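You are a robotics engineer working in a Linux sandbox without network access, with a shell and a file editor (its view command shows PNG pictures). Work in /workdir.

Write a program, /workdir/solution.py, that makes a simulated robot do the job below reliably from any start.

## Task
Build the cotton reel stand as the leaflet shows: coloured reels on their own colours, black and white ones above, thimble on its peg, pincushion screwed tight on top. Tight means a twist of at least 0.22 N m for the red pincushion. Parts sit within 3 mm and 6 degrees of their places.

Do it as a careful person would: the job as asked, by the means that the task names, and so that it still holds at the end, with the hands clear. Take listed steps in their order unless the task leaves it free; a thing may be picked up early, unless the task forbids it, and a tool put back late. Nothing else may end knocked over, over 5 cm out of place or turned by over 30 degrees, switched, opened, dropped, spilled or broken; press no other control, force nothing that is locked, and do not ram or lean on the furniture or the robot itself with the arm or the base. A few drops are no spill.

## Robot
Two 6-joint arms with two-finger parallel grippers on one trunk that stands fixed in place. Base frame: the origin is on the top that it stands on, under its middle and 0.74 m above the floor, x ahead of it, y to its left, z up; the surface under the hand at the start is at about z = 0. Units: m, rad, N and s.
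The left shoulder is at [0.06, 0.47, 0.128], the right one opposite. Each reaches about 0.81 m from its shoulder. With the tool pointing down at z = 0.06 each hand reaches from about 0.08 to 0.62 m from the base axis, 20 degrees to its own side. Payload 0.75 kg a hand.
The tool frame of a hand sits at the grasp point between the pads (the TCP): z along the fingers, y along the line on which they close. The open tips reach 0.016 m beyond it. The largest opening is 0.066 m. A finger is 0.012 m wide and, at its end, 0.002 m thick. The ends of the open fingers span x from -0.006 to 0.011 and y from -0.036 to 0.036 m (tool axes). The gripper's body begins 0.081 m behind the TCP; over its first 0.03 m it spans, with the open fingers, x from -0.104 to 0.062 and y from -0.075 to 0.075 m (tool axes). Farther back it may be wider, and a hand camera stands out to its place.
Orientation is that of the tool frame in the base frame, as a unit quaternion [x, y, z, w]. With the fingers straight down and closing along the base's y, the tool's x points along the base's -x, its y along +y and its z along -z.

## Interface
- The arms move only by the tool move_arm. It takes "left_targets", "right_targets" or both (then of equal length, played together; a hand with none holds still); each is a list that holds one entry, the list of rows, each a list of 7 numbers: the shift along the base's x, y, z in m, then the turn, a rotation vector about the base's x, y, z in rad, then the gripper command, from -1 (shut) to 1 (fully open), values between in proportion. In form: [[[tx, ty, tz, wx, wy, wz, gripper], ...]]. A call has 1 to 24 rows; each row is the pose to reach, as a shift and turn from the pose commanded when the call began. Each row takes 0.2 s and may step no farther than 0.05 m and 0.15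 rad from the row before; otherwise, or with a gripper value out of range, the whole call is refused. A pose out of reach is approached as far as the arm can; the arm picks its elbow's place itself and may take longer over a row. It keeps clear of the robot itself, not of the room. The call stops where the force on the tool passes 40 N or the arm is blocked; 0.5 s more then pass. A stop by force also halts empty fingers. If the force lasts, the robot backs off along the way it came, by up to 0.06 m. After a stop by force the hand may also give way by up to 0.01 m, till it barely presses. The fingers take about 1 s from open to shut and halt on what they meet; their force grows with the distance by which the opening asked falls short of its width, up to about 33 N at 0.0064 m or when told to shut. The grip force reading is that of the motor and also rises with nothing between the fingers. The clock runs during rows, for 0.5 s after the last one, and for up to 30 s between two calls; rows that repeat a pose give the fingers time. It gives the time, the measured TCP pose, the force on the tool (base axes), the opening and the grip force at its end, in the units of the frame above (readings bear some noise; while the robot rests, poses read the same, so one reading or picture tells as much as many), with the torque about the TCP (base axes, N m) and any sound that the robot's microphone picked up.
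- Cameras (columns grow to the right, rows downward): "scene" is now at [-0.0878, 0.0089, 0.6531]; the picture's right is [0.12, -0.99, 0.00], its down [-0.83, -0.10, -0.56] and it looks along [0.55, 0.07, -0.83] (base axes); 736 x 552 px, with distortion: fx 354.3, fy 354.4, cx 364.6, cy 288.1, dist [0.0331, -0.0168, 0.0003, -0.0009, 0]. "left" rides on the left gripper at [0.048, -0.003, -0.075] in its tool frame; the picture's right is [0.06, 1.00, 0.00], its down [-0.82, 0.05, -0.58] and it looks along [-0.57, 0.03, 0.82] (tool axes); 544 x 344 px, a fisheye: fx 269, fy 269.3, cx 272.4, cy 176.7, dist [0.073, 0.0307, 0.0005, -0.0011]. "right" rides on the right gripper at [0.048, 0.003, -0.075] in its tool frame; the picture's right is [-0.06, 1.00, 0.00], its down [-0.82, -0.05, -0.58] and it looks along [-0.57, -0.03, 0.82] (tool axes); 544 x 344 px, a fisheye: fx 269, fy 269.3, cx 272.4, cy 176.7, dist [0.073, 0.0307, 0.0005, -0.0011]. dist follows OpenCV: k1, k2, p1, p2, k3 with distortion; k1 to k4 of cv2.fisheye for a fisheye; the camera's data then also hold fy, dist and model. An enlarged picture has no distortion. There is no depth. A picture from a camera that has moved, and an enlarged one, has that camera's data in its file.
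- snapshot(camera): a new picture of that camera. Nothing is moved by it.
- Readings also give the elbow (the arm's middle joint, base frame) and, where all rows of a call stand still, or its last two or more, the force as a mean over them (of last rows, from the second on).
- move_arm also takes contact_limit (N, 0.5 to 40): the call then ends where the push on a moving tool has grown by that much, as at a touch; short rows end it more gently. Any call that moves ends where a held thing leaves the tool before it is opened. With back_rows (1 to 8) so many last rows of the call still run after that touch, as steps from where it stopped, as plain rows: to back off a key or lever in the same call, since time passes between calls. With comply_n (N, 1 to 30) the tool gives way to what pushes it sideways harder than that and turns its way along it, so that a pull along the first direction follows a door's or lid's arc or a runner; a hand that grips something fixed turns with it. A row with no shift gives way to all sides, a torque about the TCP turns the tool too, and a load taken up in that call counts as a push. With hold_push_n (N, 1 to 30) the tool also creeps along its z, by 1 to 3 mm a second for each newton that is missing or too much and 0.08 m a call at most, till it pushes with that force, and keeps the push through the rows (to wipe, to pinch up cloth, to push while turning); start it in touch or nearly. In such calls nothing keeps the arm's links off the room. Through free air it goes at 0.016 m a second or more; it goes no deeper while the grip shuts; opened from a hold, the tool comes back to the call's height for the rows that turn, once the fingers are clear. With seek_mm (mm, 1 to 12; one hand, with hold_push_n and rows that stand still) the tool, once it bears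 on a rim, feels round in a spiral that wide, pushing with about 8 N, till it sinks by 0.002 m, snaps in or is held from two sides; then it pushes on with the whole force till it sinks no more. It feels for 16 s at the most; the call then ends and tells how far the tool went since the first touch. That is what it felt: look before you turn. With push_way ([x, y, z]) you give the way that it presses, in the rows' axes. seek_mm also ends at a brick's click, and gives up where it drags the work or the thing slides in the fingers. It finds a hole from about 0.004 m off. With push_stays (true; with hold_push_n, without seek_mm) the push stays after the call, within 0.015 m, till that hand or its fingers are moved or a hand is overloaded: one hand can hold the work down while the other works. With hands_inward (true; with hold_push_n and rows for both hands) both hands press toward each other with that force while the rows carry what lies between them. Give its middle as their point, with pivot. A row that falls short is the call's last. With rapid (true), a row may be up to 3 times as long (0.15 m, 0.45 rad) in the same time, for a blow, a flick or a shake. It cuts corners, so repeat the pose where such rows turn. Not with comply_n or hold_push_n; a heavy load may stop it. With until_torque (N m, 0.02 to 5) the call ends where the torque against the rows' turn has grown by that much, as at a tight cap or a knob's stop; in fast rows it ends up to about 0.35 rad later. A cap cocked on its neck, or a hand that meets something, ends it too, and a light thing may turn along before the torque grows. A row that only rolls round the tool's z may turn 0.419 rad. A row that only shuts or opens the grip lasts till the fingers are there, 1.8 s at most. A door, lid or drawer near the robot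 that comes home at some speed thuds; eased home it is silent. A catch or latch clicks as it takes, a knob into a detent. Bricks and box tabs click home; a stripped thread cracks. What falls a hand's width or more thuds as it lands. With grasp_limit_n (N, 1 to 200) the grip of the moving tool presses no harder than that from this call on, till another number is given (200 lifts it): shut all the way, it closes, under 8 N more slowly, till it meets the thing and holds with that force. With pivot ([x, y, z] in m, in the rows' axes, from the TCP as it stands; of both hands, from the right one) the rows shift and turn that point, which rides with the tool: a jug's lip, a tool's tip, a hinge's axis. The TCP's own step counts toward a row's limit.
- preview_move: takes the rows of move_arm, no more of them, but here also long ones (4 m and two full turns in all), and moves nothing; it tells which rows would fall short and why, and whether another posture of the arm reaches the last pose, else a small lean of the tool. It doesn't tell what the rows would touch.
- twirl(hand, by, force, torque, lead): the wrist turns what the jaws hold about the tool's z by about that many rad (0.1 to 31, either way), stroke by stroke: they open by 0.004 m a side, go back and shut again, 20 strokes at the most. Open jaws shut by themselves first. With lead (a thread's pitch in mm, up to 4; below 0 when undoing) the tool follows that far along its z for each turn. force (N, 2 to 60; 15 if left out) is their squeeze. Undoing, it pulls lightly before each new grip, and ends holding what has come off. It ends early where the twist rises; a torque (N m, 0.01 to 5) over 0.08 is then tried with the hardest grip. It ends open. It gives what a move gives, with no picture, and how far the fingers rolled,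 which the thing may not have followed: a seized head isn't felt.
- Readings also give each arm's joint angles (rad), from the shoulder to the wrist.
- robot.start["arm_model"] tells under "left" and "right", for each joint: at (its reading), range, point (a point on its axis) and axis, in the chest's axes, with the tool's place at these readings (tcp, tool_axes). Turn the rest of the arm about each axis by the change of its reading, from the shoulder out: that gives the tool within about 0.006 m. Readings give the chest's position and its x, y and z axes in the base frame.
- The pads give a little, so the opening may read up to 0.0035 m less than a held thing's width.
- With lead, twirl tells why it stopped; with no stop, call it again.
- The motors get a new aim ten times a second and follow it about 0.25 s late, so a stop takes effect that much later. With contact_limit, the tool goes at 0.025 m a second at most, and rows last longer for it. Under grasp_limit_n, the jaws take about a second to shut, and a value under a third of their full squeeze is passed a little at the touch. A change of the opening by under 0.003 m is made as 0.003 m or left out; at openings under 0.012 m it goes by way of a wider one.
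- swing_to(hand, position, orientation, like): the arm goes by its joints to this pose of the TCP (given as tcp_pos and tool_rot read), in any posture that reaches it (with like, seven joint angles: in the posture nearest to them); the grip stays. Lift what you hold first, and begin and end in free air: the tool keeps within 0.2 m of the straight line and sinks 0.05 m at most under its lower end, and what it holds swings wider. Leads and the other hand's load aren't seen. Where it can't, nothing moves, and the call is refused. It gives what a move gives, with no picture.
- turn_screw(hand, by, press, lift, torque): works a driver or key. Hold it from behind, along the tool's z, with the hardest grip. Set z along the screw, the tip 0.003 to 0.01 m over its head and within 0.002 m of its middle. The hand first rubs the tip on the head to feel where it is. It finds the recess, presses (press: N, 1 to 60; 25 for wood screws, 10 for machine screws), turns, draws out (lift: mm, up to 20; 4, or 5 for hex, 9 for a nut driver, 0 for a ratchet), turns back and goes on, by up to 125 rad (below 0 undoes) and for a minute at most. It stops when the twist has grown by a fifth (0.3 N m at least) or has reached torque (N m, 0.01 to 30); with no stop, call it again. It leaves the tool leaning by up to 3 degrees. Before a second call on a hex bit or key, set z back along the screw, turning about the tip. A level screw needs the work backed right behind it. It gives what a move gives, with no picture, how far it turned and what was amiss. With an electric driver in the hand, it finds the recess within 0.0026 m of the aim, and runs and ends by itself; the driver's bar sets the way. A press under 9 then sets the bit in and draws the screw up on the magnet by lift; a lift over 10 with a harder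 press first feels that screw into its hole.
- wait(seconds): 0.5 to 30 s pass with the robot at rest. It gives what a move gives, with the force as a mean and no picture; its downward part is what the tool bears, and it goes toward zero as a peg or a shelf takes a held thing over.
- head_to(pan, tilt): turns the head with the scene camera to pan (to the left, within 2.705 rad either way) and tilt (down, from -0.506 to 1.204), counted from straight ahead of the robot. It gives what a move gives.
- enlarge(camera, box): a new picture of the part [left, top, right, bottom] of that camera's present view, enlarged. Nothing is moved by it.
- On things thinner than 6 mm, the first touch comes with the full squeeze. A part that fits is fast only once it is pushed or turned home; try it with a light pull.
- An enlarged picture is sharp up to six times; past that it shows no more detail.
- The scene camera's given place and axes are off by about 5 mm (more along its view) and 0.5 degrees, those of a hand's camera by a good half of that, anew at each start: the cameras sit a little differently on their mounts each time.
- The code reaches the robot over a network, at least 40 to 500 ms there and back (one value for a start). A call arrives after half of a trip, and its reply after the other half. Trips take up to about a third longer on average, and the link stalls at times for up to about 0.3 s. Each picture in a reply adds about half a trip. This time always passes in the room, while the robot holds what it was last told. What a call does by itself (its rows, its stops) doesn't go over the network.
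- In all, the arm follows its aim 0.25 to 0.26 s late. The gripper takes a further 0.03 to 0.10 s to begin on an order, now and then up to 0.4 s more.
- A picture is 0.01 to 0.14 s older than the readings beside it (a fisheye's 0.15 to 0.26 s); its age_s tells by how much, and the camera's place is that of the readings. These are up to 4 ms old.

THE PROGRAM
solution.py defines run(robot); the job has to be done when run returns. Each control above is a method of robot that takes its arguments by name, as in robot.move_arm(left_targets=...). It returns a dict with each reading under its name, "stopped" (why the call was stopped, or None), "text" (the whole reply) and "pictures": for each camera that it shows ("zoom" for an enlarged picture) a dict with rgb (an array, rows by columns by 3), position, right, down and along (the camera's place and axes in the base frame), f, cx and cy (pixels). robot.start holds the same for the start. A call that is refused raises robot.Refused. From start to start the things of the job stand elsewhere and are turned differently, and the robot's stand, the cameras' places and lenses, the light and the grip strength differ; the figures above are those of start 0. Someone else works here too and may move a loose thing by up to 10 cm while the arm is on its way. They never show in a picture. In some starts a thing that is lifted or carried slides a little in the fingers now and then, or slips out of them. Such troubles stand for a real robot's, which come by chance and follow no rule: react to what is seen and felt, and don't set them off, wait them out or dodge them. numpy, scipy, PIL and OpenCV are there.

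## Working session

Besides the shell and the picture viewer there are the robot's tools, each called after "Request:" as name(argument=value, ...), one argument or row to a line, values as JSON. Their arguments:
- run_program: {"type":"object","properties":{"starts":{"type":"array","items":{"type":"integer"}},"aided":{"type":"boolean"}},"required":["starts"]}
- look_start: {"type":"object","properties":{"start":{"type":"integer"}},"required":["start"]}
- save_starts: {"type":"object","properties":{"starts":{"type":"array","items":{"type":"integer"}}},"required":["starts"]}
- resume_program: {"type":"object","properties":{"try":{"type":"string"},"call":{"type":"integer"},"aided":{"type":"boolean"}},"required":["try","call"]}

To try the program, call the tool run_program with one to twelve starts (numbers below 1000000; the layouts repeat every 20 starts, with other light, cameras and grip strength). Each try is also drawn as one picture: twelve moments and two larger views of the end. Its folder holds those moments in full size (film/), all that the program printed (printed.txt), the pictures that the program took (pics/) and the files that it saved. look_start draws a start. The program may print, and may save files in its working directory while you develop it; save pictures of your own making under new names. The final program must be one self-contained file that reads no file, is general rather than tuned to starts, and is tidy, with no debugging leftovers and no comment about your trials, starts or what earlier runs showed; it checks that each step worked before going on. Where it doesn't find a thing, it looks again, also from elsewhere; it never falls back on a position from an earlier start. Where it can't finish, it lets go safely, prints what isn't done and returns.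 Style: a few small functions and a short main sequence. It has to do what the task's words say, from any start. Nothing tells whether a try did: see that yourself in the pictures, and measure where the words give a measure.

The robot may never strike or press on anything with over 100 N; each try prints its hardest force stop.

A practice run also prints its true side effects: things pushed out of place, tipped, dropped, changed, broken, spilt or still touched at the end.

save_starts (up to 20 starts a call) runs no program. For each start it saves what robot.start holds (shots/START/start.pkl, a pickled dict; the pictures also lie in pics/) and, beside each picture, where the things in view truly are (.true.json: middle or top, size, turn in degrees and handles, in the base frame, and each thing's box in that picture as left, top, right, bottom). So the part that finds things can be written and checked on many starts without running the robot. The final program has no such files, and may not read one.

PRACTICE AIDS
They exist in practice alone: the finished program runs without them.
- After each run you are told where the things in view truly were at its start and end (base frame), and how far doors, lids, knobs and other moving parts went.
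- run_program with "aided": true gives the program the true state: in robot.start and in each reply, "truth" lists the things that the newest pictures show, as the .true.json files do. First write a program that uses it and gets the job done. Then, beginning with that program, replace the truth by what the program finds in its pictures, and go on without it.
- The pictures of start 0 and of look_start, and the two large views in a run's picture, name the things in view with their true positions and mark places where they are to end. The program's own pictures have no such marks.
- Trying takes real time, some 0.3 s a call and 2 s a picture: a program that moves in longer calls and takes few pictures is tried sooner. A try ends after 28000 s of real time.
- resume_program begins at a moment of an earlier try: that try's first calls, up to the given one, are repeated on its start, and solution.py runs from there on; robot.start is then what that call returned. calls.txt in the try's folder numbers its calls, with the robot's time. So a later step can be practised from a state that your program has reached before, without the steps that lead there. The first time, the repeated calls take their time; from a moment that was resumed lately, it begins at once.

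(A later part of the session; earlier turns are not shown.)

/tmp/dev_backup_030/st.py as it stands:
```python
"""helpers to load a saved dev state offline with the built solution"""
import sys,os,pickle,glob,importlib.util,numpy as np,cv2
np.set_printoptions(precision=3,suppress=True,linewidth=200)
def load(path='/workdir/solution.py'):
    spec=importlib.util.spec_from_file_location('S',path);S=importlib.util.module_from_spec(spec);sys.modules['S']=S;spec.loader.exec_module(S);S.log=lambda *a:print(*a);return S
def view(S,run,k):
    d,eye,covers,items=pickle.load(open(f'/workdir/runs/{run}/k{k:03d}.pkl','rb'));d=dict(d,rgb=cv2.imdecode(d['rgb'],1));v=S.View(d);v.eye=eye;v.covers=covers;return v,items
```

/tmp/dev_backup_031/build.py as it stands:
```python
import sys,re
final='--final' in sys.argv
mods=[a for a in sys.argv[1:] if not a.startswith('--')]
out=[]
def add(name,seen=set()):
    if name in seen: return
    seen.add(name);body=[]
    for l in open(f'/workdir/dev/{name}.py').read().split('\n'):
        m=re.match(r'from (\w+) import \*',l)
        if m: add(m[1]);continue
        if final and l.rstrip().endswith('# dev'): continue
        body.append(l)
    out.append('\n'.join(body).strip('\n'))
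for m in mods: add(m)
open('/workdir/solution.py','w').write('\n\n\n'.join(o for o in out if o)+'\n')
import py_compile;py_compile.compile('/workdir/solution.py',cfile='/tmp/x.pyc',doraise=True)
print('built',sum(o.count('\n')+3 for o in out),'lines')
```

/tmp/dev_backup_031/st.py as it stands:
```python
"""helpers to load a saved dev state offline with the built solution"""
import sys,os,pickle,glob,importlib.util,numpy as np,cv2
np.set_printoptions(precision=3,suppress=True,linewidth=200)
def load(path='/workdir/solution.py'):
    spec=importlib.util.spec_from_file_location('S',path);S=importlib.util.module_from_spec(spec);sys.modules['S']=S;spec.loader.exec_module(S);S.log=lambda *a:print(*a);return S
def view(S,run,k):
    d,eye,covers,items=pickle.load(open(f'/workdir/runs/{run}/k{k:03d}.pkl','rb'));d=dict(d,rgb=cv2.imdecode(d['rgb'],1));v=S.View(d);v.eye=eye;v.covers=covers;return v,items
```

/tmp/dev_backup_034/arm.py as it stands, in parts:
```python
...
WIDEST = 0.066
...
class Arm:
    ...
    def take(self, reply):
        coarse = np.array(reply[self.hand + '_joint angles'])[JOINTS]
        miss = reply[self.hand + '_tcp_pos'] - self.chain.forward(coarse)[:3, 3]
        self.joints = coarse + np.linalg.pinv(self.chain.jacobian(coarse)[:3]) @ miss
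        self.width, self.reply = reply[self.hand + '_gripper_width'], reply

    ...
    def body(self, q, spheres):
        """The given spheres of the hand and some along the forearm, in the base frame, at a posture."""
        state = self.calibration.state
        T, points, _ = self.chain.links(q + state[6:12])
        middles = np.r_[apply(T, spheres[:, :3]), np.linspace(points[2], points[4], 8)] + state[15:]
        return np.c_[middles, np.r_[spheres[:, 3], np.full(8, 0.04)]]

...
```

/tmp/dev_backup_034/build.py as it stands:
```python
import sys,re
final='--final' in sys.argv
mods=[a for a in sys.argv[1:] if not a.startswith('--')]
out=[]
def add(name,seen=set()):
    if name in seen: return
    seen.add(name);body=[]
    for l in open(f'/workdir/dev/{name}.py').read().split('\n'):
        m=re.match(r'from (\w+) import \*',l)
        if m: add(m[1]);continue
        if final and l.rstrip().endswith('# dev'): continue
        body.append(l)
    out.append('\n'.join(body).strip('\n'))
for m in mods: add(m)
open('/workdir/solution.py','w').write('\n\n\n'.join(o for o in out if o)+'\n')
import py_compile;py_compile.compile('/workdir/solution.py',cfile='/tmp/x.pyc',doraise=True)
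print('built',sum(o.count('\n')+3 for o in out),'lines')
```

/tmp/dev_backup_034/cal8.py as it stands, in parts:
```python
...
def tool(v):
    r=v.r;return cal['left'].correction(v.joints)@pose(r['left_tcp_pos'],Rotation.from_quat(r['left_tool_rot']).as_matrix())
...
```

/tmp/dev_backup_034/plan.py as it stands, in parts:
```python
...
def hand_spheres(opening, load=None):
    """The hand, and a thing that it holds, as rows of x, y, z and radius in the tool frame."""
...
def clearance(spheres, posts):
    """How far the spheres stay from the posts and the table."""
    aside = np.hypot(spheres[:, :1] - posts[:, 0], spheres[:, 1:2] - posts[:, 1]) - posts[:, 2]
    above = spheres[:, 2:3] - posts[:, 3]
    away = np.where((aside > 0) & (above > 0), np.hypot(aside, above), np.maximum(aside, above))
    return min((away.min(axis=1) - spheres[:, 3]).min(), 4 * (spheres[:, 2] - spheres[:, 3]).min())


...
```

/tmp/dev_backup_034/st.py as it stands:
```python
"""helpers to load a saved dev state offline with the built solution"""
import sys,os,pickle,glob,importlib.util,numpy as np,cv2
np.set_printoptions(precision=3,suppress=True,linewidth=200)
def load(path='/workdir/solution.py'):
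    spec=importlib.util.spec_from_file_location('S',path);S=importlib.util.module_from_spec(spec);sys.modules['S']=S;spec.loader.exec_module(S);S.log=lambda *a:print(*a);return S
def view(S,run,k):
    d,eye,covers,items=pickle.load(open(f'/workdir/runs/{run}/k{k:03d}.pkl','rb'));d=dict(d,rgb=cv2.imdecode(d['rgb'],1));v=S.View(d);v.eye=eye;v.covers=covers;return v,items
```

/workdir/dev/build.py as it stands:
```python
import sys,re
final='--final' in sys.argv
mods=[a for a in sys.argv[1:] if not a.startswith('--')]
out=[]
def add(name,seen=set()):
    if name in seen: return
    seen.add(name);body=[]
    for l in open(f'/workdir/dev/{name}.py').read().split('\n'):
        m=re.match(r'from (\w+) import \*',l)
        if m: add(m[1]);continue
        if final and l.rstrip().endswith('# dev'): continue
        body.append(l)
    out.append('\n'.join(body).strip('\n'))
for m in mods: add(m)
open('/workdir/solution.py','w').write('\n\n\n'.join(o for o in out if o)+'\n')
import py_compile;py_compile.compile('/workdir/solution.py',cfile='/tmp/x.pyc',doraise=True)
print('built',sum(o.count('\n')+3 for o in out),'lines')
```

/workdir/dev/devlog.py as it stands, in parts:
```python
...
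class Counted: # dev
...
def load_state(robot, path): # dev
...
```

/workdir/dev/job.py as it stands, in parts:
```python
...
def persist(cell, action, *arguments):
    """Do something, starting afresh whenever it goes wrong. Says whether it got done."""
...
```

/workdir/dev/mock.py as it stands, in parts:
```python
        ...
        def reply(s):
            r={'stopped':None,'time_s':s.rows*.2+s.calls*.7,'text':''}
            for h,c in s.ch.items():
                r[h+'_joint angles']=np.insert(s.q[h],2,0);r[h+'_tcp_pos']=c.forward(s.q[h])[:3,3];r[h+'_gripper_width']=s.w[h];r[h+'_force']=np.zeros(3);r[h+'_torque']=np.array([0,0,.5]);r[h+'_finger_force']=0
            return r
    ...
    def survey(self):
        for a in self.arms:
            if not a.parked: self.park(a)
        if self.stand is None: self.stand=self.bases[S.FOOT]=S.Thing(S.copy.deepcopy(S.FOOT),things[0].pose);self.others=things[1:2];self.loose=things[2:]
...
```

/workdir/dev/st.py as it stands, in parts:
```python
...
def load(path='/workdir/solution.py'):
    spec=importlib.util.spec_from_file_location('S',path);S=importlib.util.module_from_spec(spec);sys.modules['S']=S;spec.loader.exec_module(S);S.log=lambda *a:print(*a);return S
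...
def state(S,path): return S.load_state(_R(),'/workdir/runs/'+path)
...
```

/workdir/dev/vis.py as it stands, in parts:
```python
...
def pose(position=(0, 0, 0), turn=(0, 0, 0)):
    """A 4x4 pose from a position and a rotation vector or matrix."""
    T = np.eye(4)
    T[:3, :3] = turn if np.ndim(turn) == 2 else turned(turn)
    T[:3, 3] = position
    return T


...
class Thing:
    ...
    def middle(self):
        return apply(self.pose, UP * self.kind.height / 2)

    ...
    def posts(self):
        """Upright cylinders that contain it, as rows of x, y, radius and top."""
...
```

```bash
cd /workdir; ls runs/036_start91/*.pkl | grep -v '/k' | head -30 | xargs -n1 basename | tr '\n' ' '; echo; tail -5 runs/035_start91/calls.txt | cut -c1-200; cat runs/035_start91/printed.txt | head -20; grep -n "" runs/035_start91/calls.txt | sed -n '120,145p' | cut -c1-140
```

```text
first.pkl state00.pkl state01.pkl state02.pkl state03.pkl state04.pkl state05.pkl state05_183.pkl state06.pkl state07.pkl state08.pkl state09.pkl state10.pkl state105.pkl state11.pkl state12.pkl state13.pkl state14.pkl state15.pkl state16.pkl state17.pkl state18.pkl state19.pkl 
401 690.6 s enlarge
402 691.0 s enlarge
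403 691.4 s enlarge
404 691.8 s enlarge
405 692.2 s enlarge
Setback: the thimble is held askew.
Setback: there is no room to put the thimble down.
Setback: the thimble did not stay.
Setback: the thimble is held askew.
Setback: there is no room to put the thimble down.
Setback: the thimble did not stay.
Setback: the thimble did not stay.
Setback: the thimble is held askew.
Setback: the thimble did not stay.
Not done: thimble, long pillar, yellow reel, green reel, teal reel, blue reel, purple reel, pink reel, red reel, orange reel, tier, short pillar, black reel, white reel, black reel, white reel, washer, pincushion, tightening the pincushion
120:120 181.4 s enlarge
121:121 181.8 s enlarge
122:122 182.2 s enlarge
123:123 182.7 s enlarge
124:124 183.1 s enlarge
125:125 183.5 s enlarge
126:126 183.9 s enlarge
127:127 184.3 s enlarge
128:128 184.7 s enlarge
129:129 185.1 s enlarge
130:130 210.4 s move_arm
131:131 210.7 s snapshot
132:132 212.9 s move_arm
133:133 214.4 s move_arm
134:134 216.0 s move_arm
135:135 217.6 s move_arm
136:136 219.8 s move_arm
137:137 224.8 s move_arm
138:138 229.6 s move_arm
139:139 231.4 s move_arm
140:140 236.2 s move_arm
141:141 238.3 s move_arm
142:142 238.6 s snapshot
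143:143 240.8 s move_arm
144:144 245.7 s move_arm
145:145 249.1 s move_arm
```

```bash
cd /workdir; head -30 runs/036_start91/log.txt | cut -c1-220 | tail -16; cat runs/035_start98/printed.txt | head -20; sed -n '486,497p' runs/035_start98/calls.txt | cut -c1-160; ls runs | tail -8
```

```text
  52  cal right 0.83 [-0.   0.2 -0.1 -0.2 -0.1  0. ] k009
  55  cal right 0.77 [-0.5 -0.   0.3  0.   0.1  0. ] k010
  57  cal right 0.82 [-0.1 -0.1 -0.2 -0.   0.1 -0. ] k011
  60  cal right 0.82 [-0.2 -0.   0.3  0.   0.  -0. ] k012
  62  cal right 0.80 [ 0.1  0.2 -0.1 -0.1 -0.  -0. ] k013
  64  cal right 0.82 [-0.1  0.1  0.   0.   0.   0. ] k014
  64  state [  4.34   0.13   2.23  -6.34   2.34  -0.66  -7.18  -0.89  -0.32  35.83 -12.79 -36.56   3.01  -0.03  -0.58  -2.08   0.26   0.01]
  64 == step 0 call 57
  65 pick thimble right 20
  68 sight thimble right 0.67 [ 0.8 -0.7  0.2  0.  -0.   0. ] k015
  71   at [-0.5  0.6 -1.  -0.2 -0.  -0.2] width 18.00 22.10
  79  watch 0.50 [ 0. -0.  0.  0. -0. -0.] k016
  80   load 0.67 0.67 [ 0.2  0.5  0.6  0.2 -0.2 -0.1] w 18.00 
  80   stand 0.81 [-0.4  0.2 -0.1 -0.  -0.   0. ] k017
  82   over [ 0.1 -0.1  3.4 -0.3 -0.  -0. ]
  84   down [-0.4 -0.6  0.7 -0.2  0.2 -0.2] [-2.7 -2.5  8.1]
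Setback: the purple reel is not where it was.
Setback: the right arm was stopped: stopped in row 8 (right hand): the held thing left the tool; the commanded pose is now the measured one.
Setback: the pincushion cannot be brought to its place.
Setback: the pincushion cannot be brought to its place.
Setback: the pincushion cannot be brought to its place.
Setback: the pincushion cannot be brought to its place.
Setback: the pincushion cannot be brought to its place.
Setback: the pincushion cannot be brought to its place.
Setback: the pincushion cannot be brought to its place.
Not done: pincushion, tightening the pincushion
486 869.0 s move_arm
487 870.5 s move_arm
488 872.6 s move_arm
489 875.9 s move_arm
490 876.9 s move_arm
491 878.0 s move_arm
492 879.0 s swing_to
493 882.5 s move_arm
494 882.8 s enlarge
495 883.2 s enlarge
496 883.5 s enlarge
497 883.9 s enlarge
035_start95
035_start96
035_start97
035_start98
035_start99
036_start91
036_start98
037_start98
```

```bash
cd /workdir; cat > dev/x_res.py <<'E'
from job import *
def resync(cell, robot):
    for arm in cell.arms:
        arm.take(robot.start); arm.aim, arm.adrift, arm.load, arm.opening = arm.joints, True, None, min(arm.width, WIDEST)
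        arm.parked = arm.tool()[2, 3] > 0.26 and abs(arm.tool()[1, 3]) > 0.45
def run(robot):
    robot = Counted(robot)
    thimble = robot.start['time_s'] < 800
    cell = load_state(robot, '/workdir/runs/036_start91/state00.pkl' if thimble else '/workdir/runs/036_start98/state17.pkl')
    resync(cell, robot)
    cell.loose = []
    cell.survey()
    print(persist(cell, fit_part, cell.steps[0]))
    persist(cell, start_afresh)
E
python3 dev/build.py x_res
```

```text
built 1811 lines
```

Request:
resume_program(
  try="035_start91",
  call=405,
)

```text
start 91: the program ran to its end; ended at 811 s after 70 calls; force stops 0; side effects: none; picture: runs/038_start91/film.png
truly, at the start (base frame, m): reel stand foot middle [0.296, -0.093, 0.087], turned -98.0 degrees; red cotton reel middle [0.306, 0.066, 0.021], turned 163.0 degrees; orange cotton reel middle [0.221, -0.359, 0.021], turned 99.0 degrees; yellow cotton reel middle [0.446, 0.101, 0.021], turned -120.0 degrees; green cotton reel middle [0.156, 0.129, 0.021], turned 177.0 degrees; teal cotton reel middle [0.389, -0.447, 0.021], turned 82.0 degrees; blue cotton reel middle [0.422, 0.166, 0.021], turned 22.0 degrees; purple cotton reel middle [0.476, -0.028, 0.021], turned 49.0 degrees; pink cotton reel middle [0.116, 0.214, 0.021], turned -64.0 degrees; white cotton reel middle [0.104, -0.08, 0.021], turned -76.0 degrees; black cotton reel middle [0.195, 0.06, 0.021], turned 12.0 degrees; white cotton reel middle [0.491, 0.161, 0.021], turned -126.0 degrees; black cotton reel middle [0.269, 0.188, 0.021], turned 31.0 degrees; silver thimble middle [0.46, -0.202, 0.012], turned 88.0 degrees; long turned pillar middle [0.457, -0.417, 0.034], turned 149.0 degrees; round tier middle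 [0.262, -0.485, 0.02], turned 87.0 degrees
truly, at the end (base frame, m): reel stand foot middle [0.296, -0.093, 0.087], turned -98.0 degrees; red cotton reel middle [0.306, 0.066, 0.021], turned 163.0 degrees; orange cotton reel middle [0.221, -0.359, 0.021], turned 99.0 degrees; yellow cotton reel middle [0.446, 0.101, 0.021], turned -120.0 degrees; green cotton reel middle [0.156, 0.129, 0.021], turned 177.0 degrees; teal cotton reel middle [0.389, -0.447, 0.021], turned 82.0 degrees; blue cotton reel middle [0.422, 0.166, 0.021], turned 22.0 degrees; purple cotton reel middle [0.476, -0.028, 0.021], turned 49.0 degrees; pink cotton reel middle [0.116, 0.214, 0.021], turned -64.0 degrees; white cotton reel middle [0.104, -0.077, 0.021], turned -76.0 degrees; black cotton reel middle [0.195, 0.059, 0.021], turned 17.0 degrees; white cotton reel middle [0.491, 0.161, 0.021], turned -126.0 degrees; black cotton reel middle [0.269, 0.188, 0.021], turned 31.0 degrees; silver thimble middle [0.197, -0.078, 0.034], turned 65.0 degrees; long turned pillar middle [0.457, -0.417, 0.034], turned 149.0 degrees; round tier middle [0.262, -0.485, 0.02], turned 87.0 degrees
True
```

```bash
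cd /workdir; cut -c1-200 runs/038_start91/log.txt | head -50
```

```text
 418 survey foot [0.82, 0.82] [ 0.  -0.1  0.  -0.   0.   0.1]
 422   on seat? 0.13 1.50
 433 found thi(FALLEN 9) 0.35 lon 0.62 yel 0.45 gre 0.65 tea 0.61 blu 0.63 pur 0.59 pin 0.45 red 0.63 ora 0.59 tie 0.62 sho 0.56 bla 0.59 whi 0.60 bla 0.57 whi 0.55 was 0.53 pin 0.52
 433 survey 18 missing [] k001
 433 == step 0 call 12
 443 pick thimble left -44
 453   pin False [-0.4  0.9 -4.5  0.   0.8  0.1]
 456 sight thimble left 0.36 [-3.8 -2.3  0.   0.  -0.   1.1] k002
 460   at [-1.1 -0.4 -0.5  0.2  0.1  0.2] width 17.70 23.00
 468   load 0.71 0.71 [-0.5  0.9 -0.3  0.3  0.3  0.3] w 17.70 
 470   over [-0.3 -0.6  8.2  0.3 -0.  -0.3]
 472   put down [ 0.8 -1.9  9.5 -0.   0.3 -1.4]
 474    miss [-4.3 -1.9 -8.2  0.4  0.1 -0.4]
 475   check 0.68 [ 3.6 -4.5 -0.3  0.1  0.1  0. ] open 42.00 k003
 475 pick thimble right 20
 479   pin False [ 0.7 -0.6 -6.5 -0.1  1.4 -0.3]
 482 sight thimble right 0.66 [-0.2  0.1 -0.   0.  -0.  -0. ] k004
 485   at [-0.9  1.9 -1.2  0.1 -0.2  0.2] width 18.00 22.90
 491  watch 0.48 [ 0. -0.  0.  0. -0. -0.] k005
 492   load 0.70 0.70 [-0.2  0.1  0.3  0.1 -0.1 -0. ] w 18.00 
 492   stand 0.81 [-0.3 -0.2 -0.3  0.   0.   0. ] k006
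 497   over [-0.3 -0.1  2.   0.1  0.   0.3]
 499   down [-0.2 -0.1  0.3  0.  -0.1  0.2] [-0.8 -3.6  8.1]
 499   load 0.71 0.71 [-0.6  0.1 -0.2  0.   0.7 -0. ] w 18.00 
 499   seat [-0.1  0.4 -0.4 -0.7  0.1  0.2]
 502   check 0.64 [-0.1 -0.2 -0.3  0.  -0.  -0. ] open 42.00 k007
 513 survey foot [0.8, 0.8] [-0.1  0.1  0.  -0.  -0.  -0. ]
 517   on seat? 0.01 0.24
 517 found lon 0.63 yel 0.43 gre 0.66 tea 0.61 blu 0.62 pur 0.60 pin 0.45 red 0.63 ora 0.60 tie 0.63 sho 0.56 bla 0.59 whi 0.61 bla 0.57 whi 0.57 was 0.54 pin 0.51
 517 survey 17 missing [] k008
```

View /workdir/runs/038_start91/film.png

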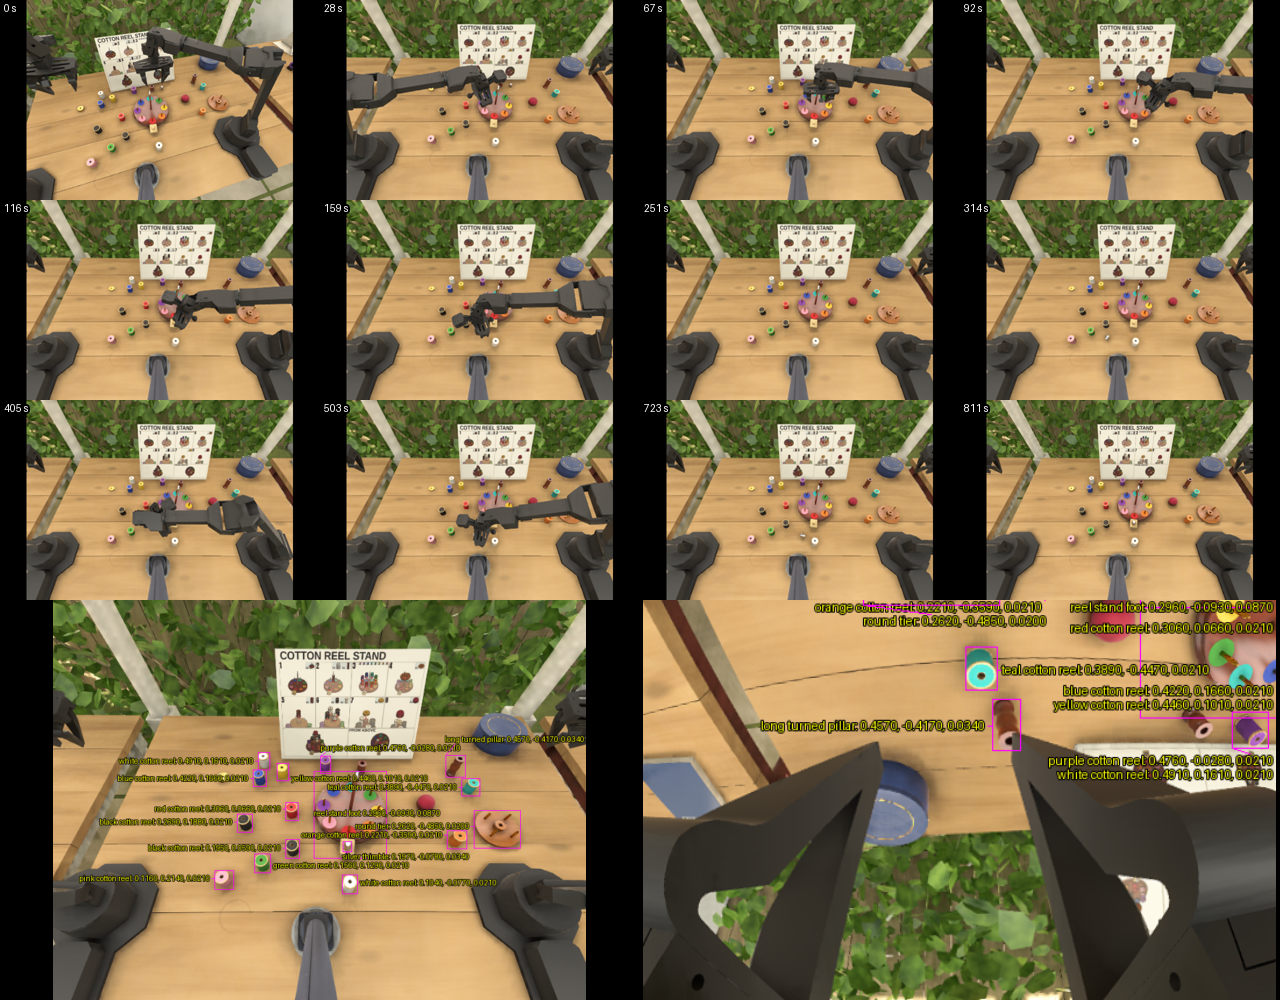

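Request:
resume_program(
  try="035_start98",
  call=493,
)

```text
start 98: the program ran to its end; ended at 1877 s after 253 calls; force stops 3, the hardest at 48 N; side effects: none; picture: runs/039_start98/film.png
truly, at the start (base frame, m): reel stand foot middle [0.363, -0.066, 0.087], turned 91.0 degrees; red cotton reel middle [0.311, 0.131, 0.021], turned 93.0 degrees; orange cotton reel middle [0.199, -0.124, 0.021], turned 173.0 degrees; yellow cotton reel middle [0.292, 0.076, 0.021], turned -54.0 degrees; green cotton reel middle [0.437, 0.093, 0.021], turned 34.0 degrees; teal cotton reel middle [0.222, -0.245, 0.021], turned -162.0 degrees; blue cotton reel middle [0.259, 0.163, 0.021], turned 23.0 degrees; purple cotton reel middle [0.507, 0.138, 0.021], turned -153.0 degrees; pink cotton reel middle [0.572, 0.226, 0.021], turned -104.0 degrees; white cotton reel middle [0.49, -0.384, 0.021], turned 159.0 degrees; black cotton reel middle [0.116, -0.005, 0.021], turned 177.0 degrees; white cotton reel middle [0.534, 0.035, 0.021], turned -72.0 degrees; black cotton reel middle [0.177, 0.132, 0.021], turned 118.0 degrees; silver thimble middle [0.25, 0.372, 0.012], turned 154.0 degrees; long turned pillar middle [0.092, -0.255, 0.034], turned -128.0 degrees; round tier middle [0.353, -0.275, 0.02], turned -21.0 degrees
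truly, at the end (base frame, m): reel stand foot middle [0.363, -0.066, 0.087], turned 91.0 degrees; red cotton reel middle [0.417, -0.066, 0.043], turned 109.0 degrees; orange cotton reel middle [0.394, -0.013, 0.043], turned -166.0 degrees; yellow cotton reel middle [0.342, 0.008, 0.043], turned -38.0 degrees; green cotton reel middle [0.29, -0.015, 0.043], turned 16.0 degrees; teal cotton reel middle [0.27, -0.069, 0.043], turned -158.0 degrees; blue cotton reel middle [0.292, -0.121, 0.043], turned 25.0 degrees; purple cotton reel middle [0.344, -0.141, 0.043], turned -152.0 degrees; pink cotton reel middle [0.397, -0.118, 0.043], turned -157.0 degrees; white cotton reel middle [0.321, -0.096, 0.121], turned -149.0 degrees; black cotton reel middle [0.373, -0.09, 0.121], turned -150.0 degrees; white cotton reel middle [0.367, -0.037, 0.121], turned -127.0 degrees; black cotton reel middle [0.313, -0.044, 0.121], turned 139.0 degrees; silver thimble middle [0.464, -0.065, 0.034], turned -83.0 degrees; long turned pillar middle [0.344, -0.067, 0.056], turned -153.0 degrees; round tier middle [0.343, -0.067, 0.11], turned 7.0 degrees
Setback: there is no room to put the pincushion down.
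Setback: the pincushion did not stay.
Setback: the left arm was stopped: stopped in row 3 (left hand): the force on the tool passed its limit at 48 N (the readings are from after the stop); the commanded pose is now the measured one.
Setback: the left arm was stopped: stopped in row 4 (left hand): the force on the tool passed its limit at 41 N (the readings are from after the stop); the commanded pose is now the measured one.
Setback: the left arm was stopped: stopped in row 4 (left hand): the force on the tool passed its limit at 40 N (the readings are from after the stop); the commanded pose is now the measured one.
Setback: the pincushion cannot be brought to its place.
Setback: the pincushion cannot be brought to its place.
Setback: the pincushion cannot be brought to its place.
False
```

```bash
cd /workdir; cut -c1-210 runs/039_start98/log.txt | head -90
```

```text
 673 survey foot [0.55, 0.55] [-0.3  0.4  0.   0.   0.   0.4]
 674   on seat? 0.06 2.62
 693 found pin(FALLEN 42) 0.35
 693 survey 1 missing [] k001
 693 == step 17 call 12
 706 pick pincushion right 135
 718   pin False [-1.8  0.  -5.6 -0.1  1.3 -0.1]
 722 sight pincushion right 0.30 [ 2.2 -1.   0.  -2.   0.5 -0. ] k002
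 725   at [ 0.4  0.3 -1.1  0.1 -0.  -0.2] width 46.20 22.90
 742   load 0.28 0.43 [  3.8   0.6  -0.9  -0.3 -14.1  -0.4] w 45.90 k003
 749   load 0.22 0.33 [ -5.1   0.2  25.6  -0.  -80.    0. ] w 45.90 k004
 749 TROUBLE Trouble('there is no room to put the pincushion down') call 27
 749 == step 117 call 27
 767 survey foot [0.55, 0.55] [0. 0. 0. 0. 0. 0.]
 767 found
 768 survey 0 missing [] k005
 782   load 0.30 0.38 [ 0.1  0.1 -0.1 -0.1 -0.3  0.1] w 45.90 k006
 786   over [ 0.4 -0.3  3.9 -0.2  0.1 -0.3]
 788   put down [ 1.   2.4  6.1  0.7 -0.2  0.2]
 791   check 0.11 [ 0.7  1.1  0.1 -0.  -0.   0. ] open 66.00 k007
 791 TROUBLE Trouble('the pincushion did not stay') call 52
 791 == step 217 call 52
 804 survey foot [0.55, 0.55] [ 0.  0.  0.  0.  0. -0.]
 804   on seat? 0.06 2.62
 823 found pin(FALLEN 24) 0.49
 823 survey 1 missing [] k008
 823 == step 17 call 67
 838 pick pincushion left 36
 852   pin False [ 1.1 -0.1 -7.3 -0.2  1.5 -0.1]
 856 sight pincushion left 0.64 [-1.5 -2.1 -1.2 -2.3 -0.1 -1. ] k009
 858    miss [ 8.7  2.4  7.4 -0.2  1.9  2.7]
 859 STOP 74 move_arm stopped in row 3 (left hand): the force on the tool passed its limit at 48 N (the readings are from after the stop); the commanded pose is now the measured one
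 859 TEXT 74 ['stops so far: 1, the hardest at 48 N']
 859 TROUBLE Trouble('the left arm was stopped: stopped in row 3 (left hand): the force on the tool passed its limit at 48 N (the readings are from after the stop); the commanded pose is now the measured one') 
 859 == step 317 call 74
 860 TEXT 75 ['stops so far: 1, the hardest at 48 N']
 860   pin False [ 3.9  5.6 -3.3  1.1  1.7  1.7]
 861 TEXT 77 ['stops so far: 1, the hardest at 48 N']
 864 TEXT 78 ['stops so far: 1, the hardest at 48 N']
 864 TEXT 79 ['stops so far: 1, the hardest at 48 N']
 874 survey foot [0.55, 0.55] [ 0. -0.  0.  0.  0. -0.]
 874   on seat? 0.05 2.61
 894 found pin(FALLEN 24) 0.50
 894 survey 1 missing [] k010
 894 == step 17 call 91
 910 pick pincushion left 36
 924 TEXT 92 ['stops so far: 1, the hardest at 48 N']
 925 TEXT 93 ['stops so far: 1, the hardest at 48 N']
 926 sight pincushion left 0.66 [-2.1 -2.5 -1.1 -3.  -0.2 -1.7] k011
 927 TEXT 95 ['stops so far: 1, the hardest at 48 N']
 928 STOP 96 move_arm stopped in row 4 (left hand): the force on the tool passed its limit at 41 N (the readings are from after the stop); the commanded pose is now the measured one
 928 TEXT 96 ['stops so far: 2, the hardest at 48 N']
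 928 TROUBLE Trouble('the left arm was stopped: stopped in row 4 (left hand): the force on the tool passed its limit at 41 N (the readings are from after the stop); the commanded pose is now the measured one') 
 928 == step 417 call 96
 929 TEXT 97 ['stops so far: 2, the hardest at 48 N']
 929   pin False [ 0.4  2.2 -7.7  1.   0.2  0.2]
 930 TEXT 99 ['stops so far: 2, the hardest at 48 N']
 933 TEXT 100 ['stops so far: 2, the hardest at 48 N']
 934 TEXT 101 ['stops so far: 2, the hardest at 48 N']
 943 survey foot [0.55, 0.55] [-0.  0.  0.  0.  0.  0.]
 943   on seat? 0.05 2.63
 962 found pin(FALLEN 24) 0.51
 962 survey 1 missing [] k012
 962 == step 17 call 113
 977 pick pincushion left 36
 992 TEXT 114 ['stops so far: 2, the hardest at 48 N']
 993 TEXT 115 ['stops so far: 2, the hardest at 48 N']
 994 sight pincushion left 0.67 [-1.9 -2.1 -1.3 -2.8 -0.1 -1.4] k013
 995 TEXT 117 ['stops so far: 2, the hardest at 48 N']
 996 STOP 118 move_arm stopped in row 4 (left hand): the force on the tool passed its limit at 40 N (the readings are from after the stop); the commanded pose is now the measured one
 996 TEXT 118 ['stops so far: 3, the hardest at 48 N']
 996 TROUBLE Trouble('the left arm was stopped: stopped in row 4 (left hand): the force on the tool passed its limit at 40 N (the readings are from after the stop); the commanded pose is now the measured one') 
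 996 == step 517 call 118
 997 TEXT 119 ['stops so far: 3, the hardest at 48 N']
 997   pin False [ -2.9   3.8 -10.2   1.4   0.5  -0.5]
 998 TEXT 121 ['stops so far: 3, the hardest at 48 N']
1001 TEXT 122 ['stops so far: 3, the hardest at 48 N']
1002 TEXT 123 ['stops so far: 3, the hardest at 48 N']
1011 survey foot [0.55, 0.55] [0. 0. 0. 0. 0. 0.]
1011   on seat? 0.06 2.60
1030 found pin(FALLEN 24) 0.50
1030 survey 0 missing ['pincushion'] k014
1030 == step 17 call 135
1046   on seat? 0.06 2.59
1066 found pin(FALLEN 24) 0.50
1076 TEXT 148 ['stops so far: 3, the hardest at 48 N']
1077   on seat? 0.00 2.64
1100 found pin(FALLEN 47) 0.21
1100  search left 0 [0.2, 0.21] k015
1111 TEXT 150 ['stops so far: 3, the hardest at 48 N']
```

```bash
cd /workdir/runs/039_start98; ls k*.jpg | tr '\n' ' '; cat /workdir/dev/mont.py | head -12; python3 /workdir/dev/mont.py /tmp/m.png 2 0.62 k002*.jpg k003*.jpg k004*.jpg k006*.jpg k007*.jpg k009*.jpg
```

```text
k001_map.jpg k002_sight_pincushion.jpg k003_load_pincushion.jpg k004_load_pincushion.jpg k005_map.jpg k006_load_pincushion.jpg k007_check_pincushion.jpg k008_map.jpg k009_sight_pincushion.jpg k010_map.jpg k011_sight_pincushion.jpg k012_map.jpg k013_sight_pincushion.jpg k014_map.jpg k015_search.jpg k016_search.jpg k017_search.jpg k018_search.jpg k019_search.jpg k020_search.jpg k021_search.jpg k022_search.jpg k023_search.jpg k024_search.jpg k025_map.jpg k026_search.jpg k027_search.jpg k028_search.jpg k029_search.jpg k030_search.jpg k031_search.jpg k032_search.jpg k033_search.jpg k034_search.jpg k035_search.jpg k036_map.jpg k037_map.jpg import sys,cv2,numpy as np
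def mont(files,cols,out='/tmp/a.png',scale=1,label=True):
    ims=[cv2.imread(f) if isinstance(f,str) else f for f in files]
    h=max(i.shape[0] for i in ims);w=max(i.shape[1] for i in ims)
    rows=(len(ims)+cols-1)//cols
    M=np.zeros((rows*h,cols*w,3),np.uint8)
    for k,i in enumerate(ims):
        y,x=k//cols*h,k%cols*w
        M[y:y+i.shape[0],x:x+i.shape[1]]=i
        if label and isinstance(files[k],str): cv2.putText(M,files[k].split('/')[-1][:-4],(x+3,y+16),0,0.55,(0,255,255),2)
    if scale!=1: M=cv2.resize(M,None,fx=scale,fy=scale,interpolation=cv2.INTER_AREA)
    cv2.imwrite(out,M)
```

View /tmp/m.png

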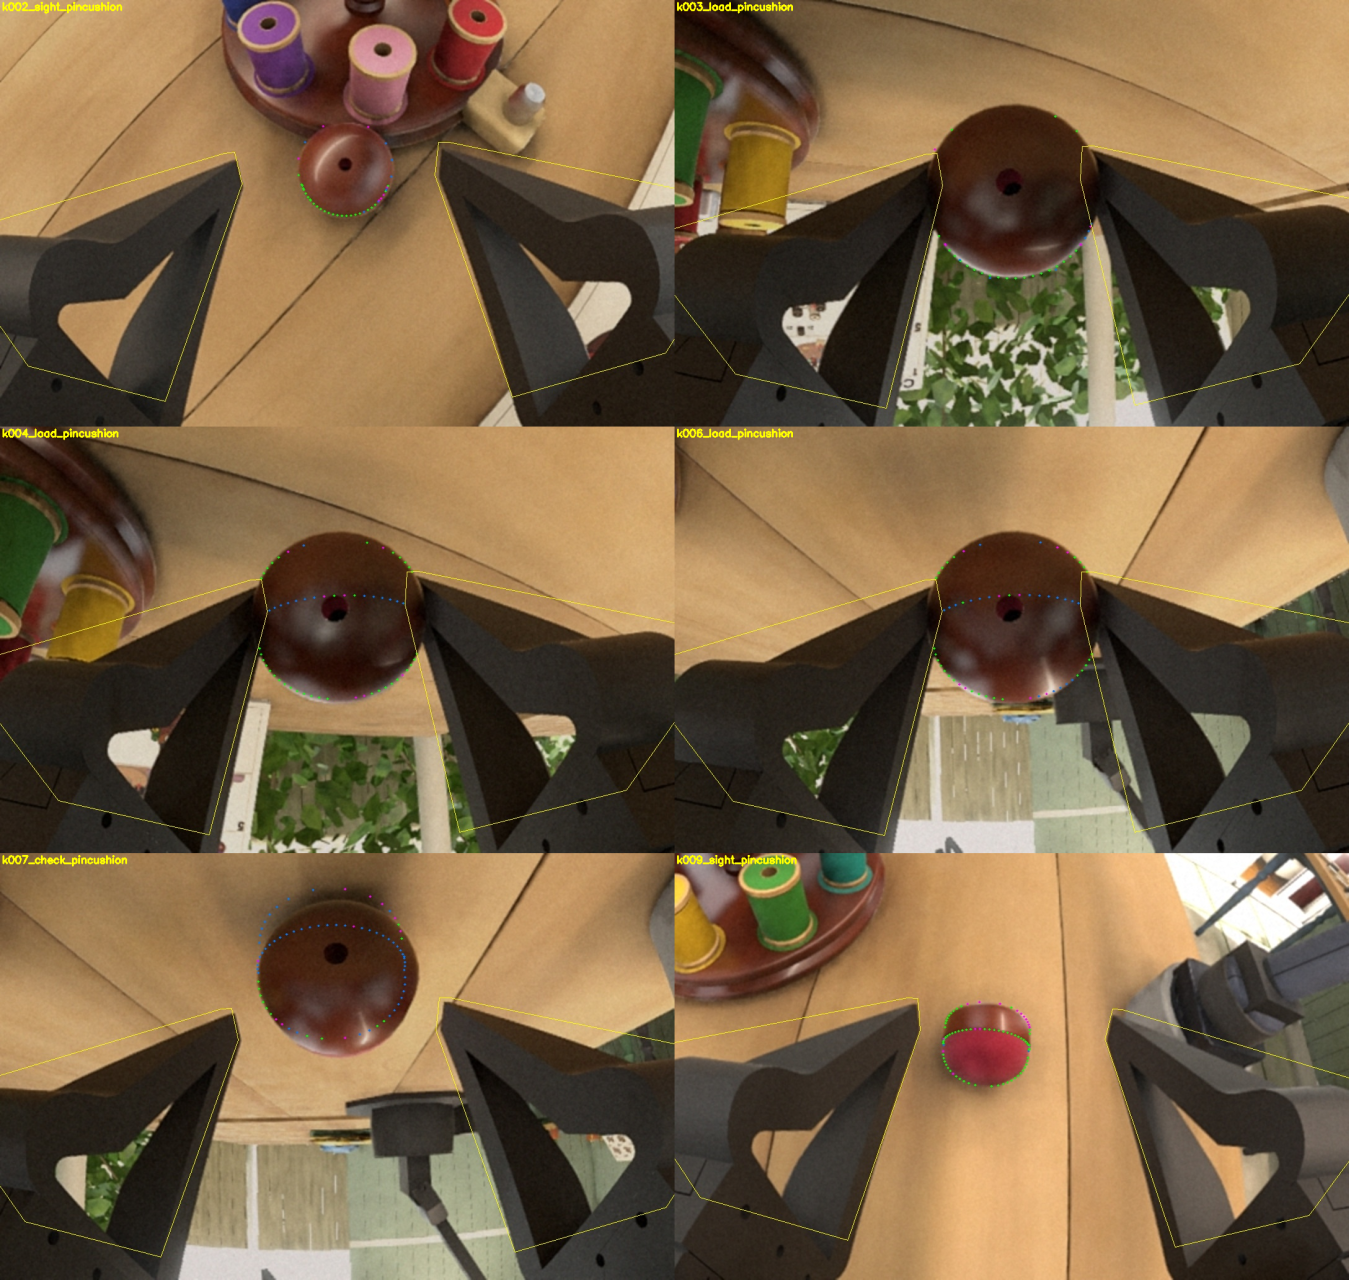

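```bash
cd /workdir; cat > /tmp/t1.py <<'E'
import sys;sys.path.insert(0,'/workdir/dev')
from st import *
S=load()
for f in ('state317.pkl','state417.pkl','state517.pkl'):
    import shutil,os
    if not os.path.exists('/workdir/runs/039_start98/first.pkl'): shutil.copy('/workdir/runs/036_start98/first.pkl','/workdir/runs/039_start98/first.pkl')
    c=state(S,'039_start98/'+f);a=c.arms[0];T=a.tool()
    print(f,'tool',T[:3,3],'z',T[:3,2],'x',T[:3,0],'F',a.reply['left_force'],'tq',a.reply['left_torque'],'q',a.joints,'elbow',a.reply['left_elbow'])
    b=a.body(a.joints,S.hand_spheres(.064));p=c.posts()
    cl=[(S.clearance(b[i:i+1],p),i) for i in range(len(b))]
    for d,i in sorted(cl)[:3]: print('   ',i,round(d,4),b[i])
    print('   lowest',sorted((round(x[2]-x[3],4),i) for i,x in enumerate(b))[:4],'cushion',c.loose[0].middle(), c.loose[0].pose[:3,2])
E
python3 /tmp/t1.py 2>&1 | cut -c1-330
```

```text
state317.pkl tool [0.174 0.051 0.039] z [-0.104 -0.853 -0.511] x [ 0.284 -0.518  0.807] F [0.2, -1.5, 1.3] tq [0.33, -0.02, 0.02] q [1.077 0.265 2.364 2.175 0.658 0.853] elbow [0.124, 0.3499, 0.402]
    21 -0.0048 [0.14  0.038 0.043 0.002]
    25 -0.0022 [0.14  0.043 0.047 0.003]
    29 0.0013 [0.14  0.048 0.051 0.004]
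   lowest [(np.float64(0.0047), 2), (np.float64(0.0207), 20), (np.float64(0.0228), 24), (np.float64(0.0254), 28)] cushion [0.161 0.044 0.022] [-0.018  0.998 -0.053]
state417.pkl tool [0.171 0.053 0.04 ] z [-0.116 -0.855 -0.506] x [ 0.273 -0.517  0.811] F [0.7, 0.3, 2.7] tq [0.65, -0.04, -0.05] q [1.074 0.261 2.371 2.162 0.672 0.848] elbow [0.124, 0.3509, 0.4019]
    21 -0.0024 [0.137 0.04  0.044 0.002]
    25 -0.0006 [0.137 0.045 0.048 0.003]
    29 0.0028 [0.137 0.051 0.052 0.004]
   lowest [(np.float64(0.0048), 2), (np.float64(0.0218), 20), (np.float64(0.024), 24), (np.float64(0.0265), 28)] cushion [0.16  0.044 0.021] [-0.016  0.998 -0.064]
state517.pkl tool [0.173 0.053 0.04 ] z [-0.109 -0.855 -0.507] x [ 0.281 -0.516  0.809] F [-1.0, 1.5, 2.5] tq [0.33, -0.02, 0.03] q [1.074 0.261 2.371 2.171 0.668 0.85 ] elbow [0.1239, 0.351, 0.4021]
    21 -0.0036 [0.139 0.04  0.044 0.002]
    25 -0.0009 [0.139 0.045 0.048 0.003]
    29 0.0026 [0.138 0.05  0.052 0.004]
   lowest [(np.float64(0.0048), 2), (np.float64(0.0215), 20), (np.float64(0.0236), 24), (np.float64(0.0262), 28)] cushion [0.16  0.045 0.021] [-0.02   0.998 -0.06 ]
```

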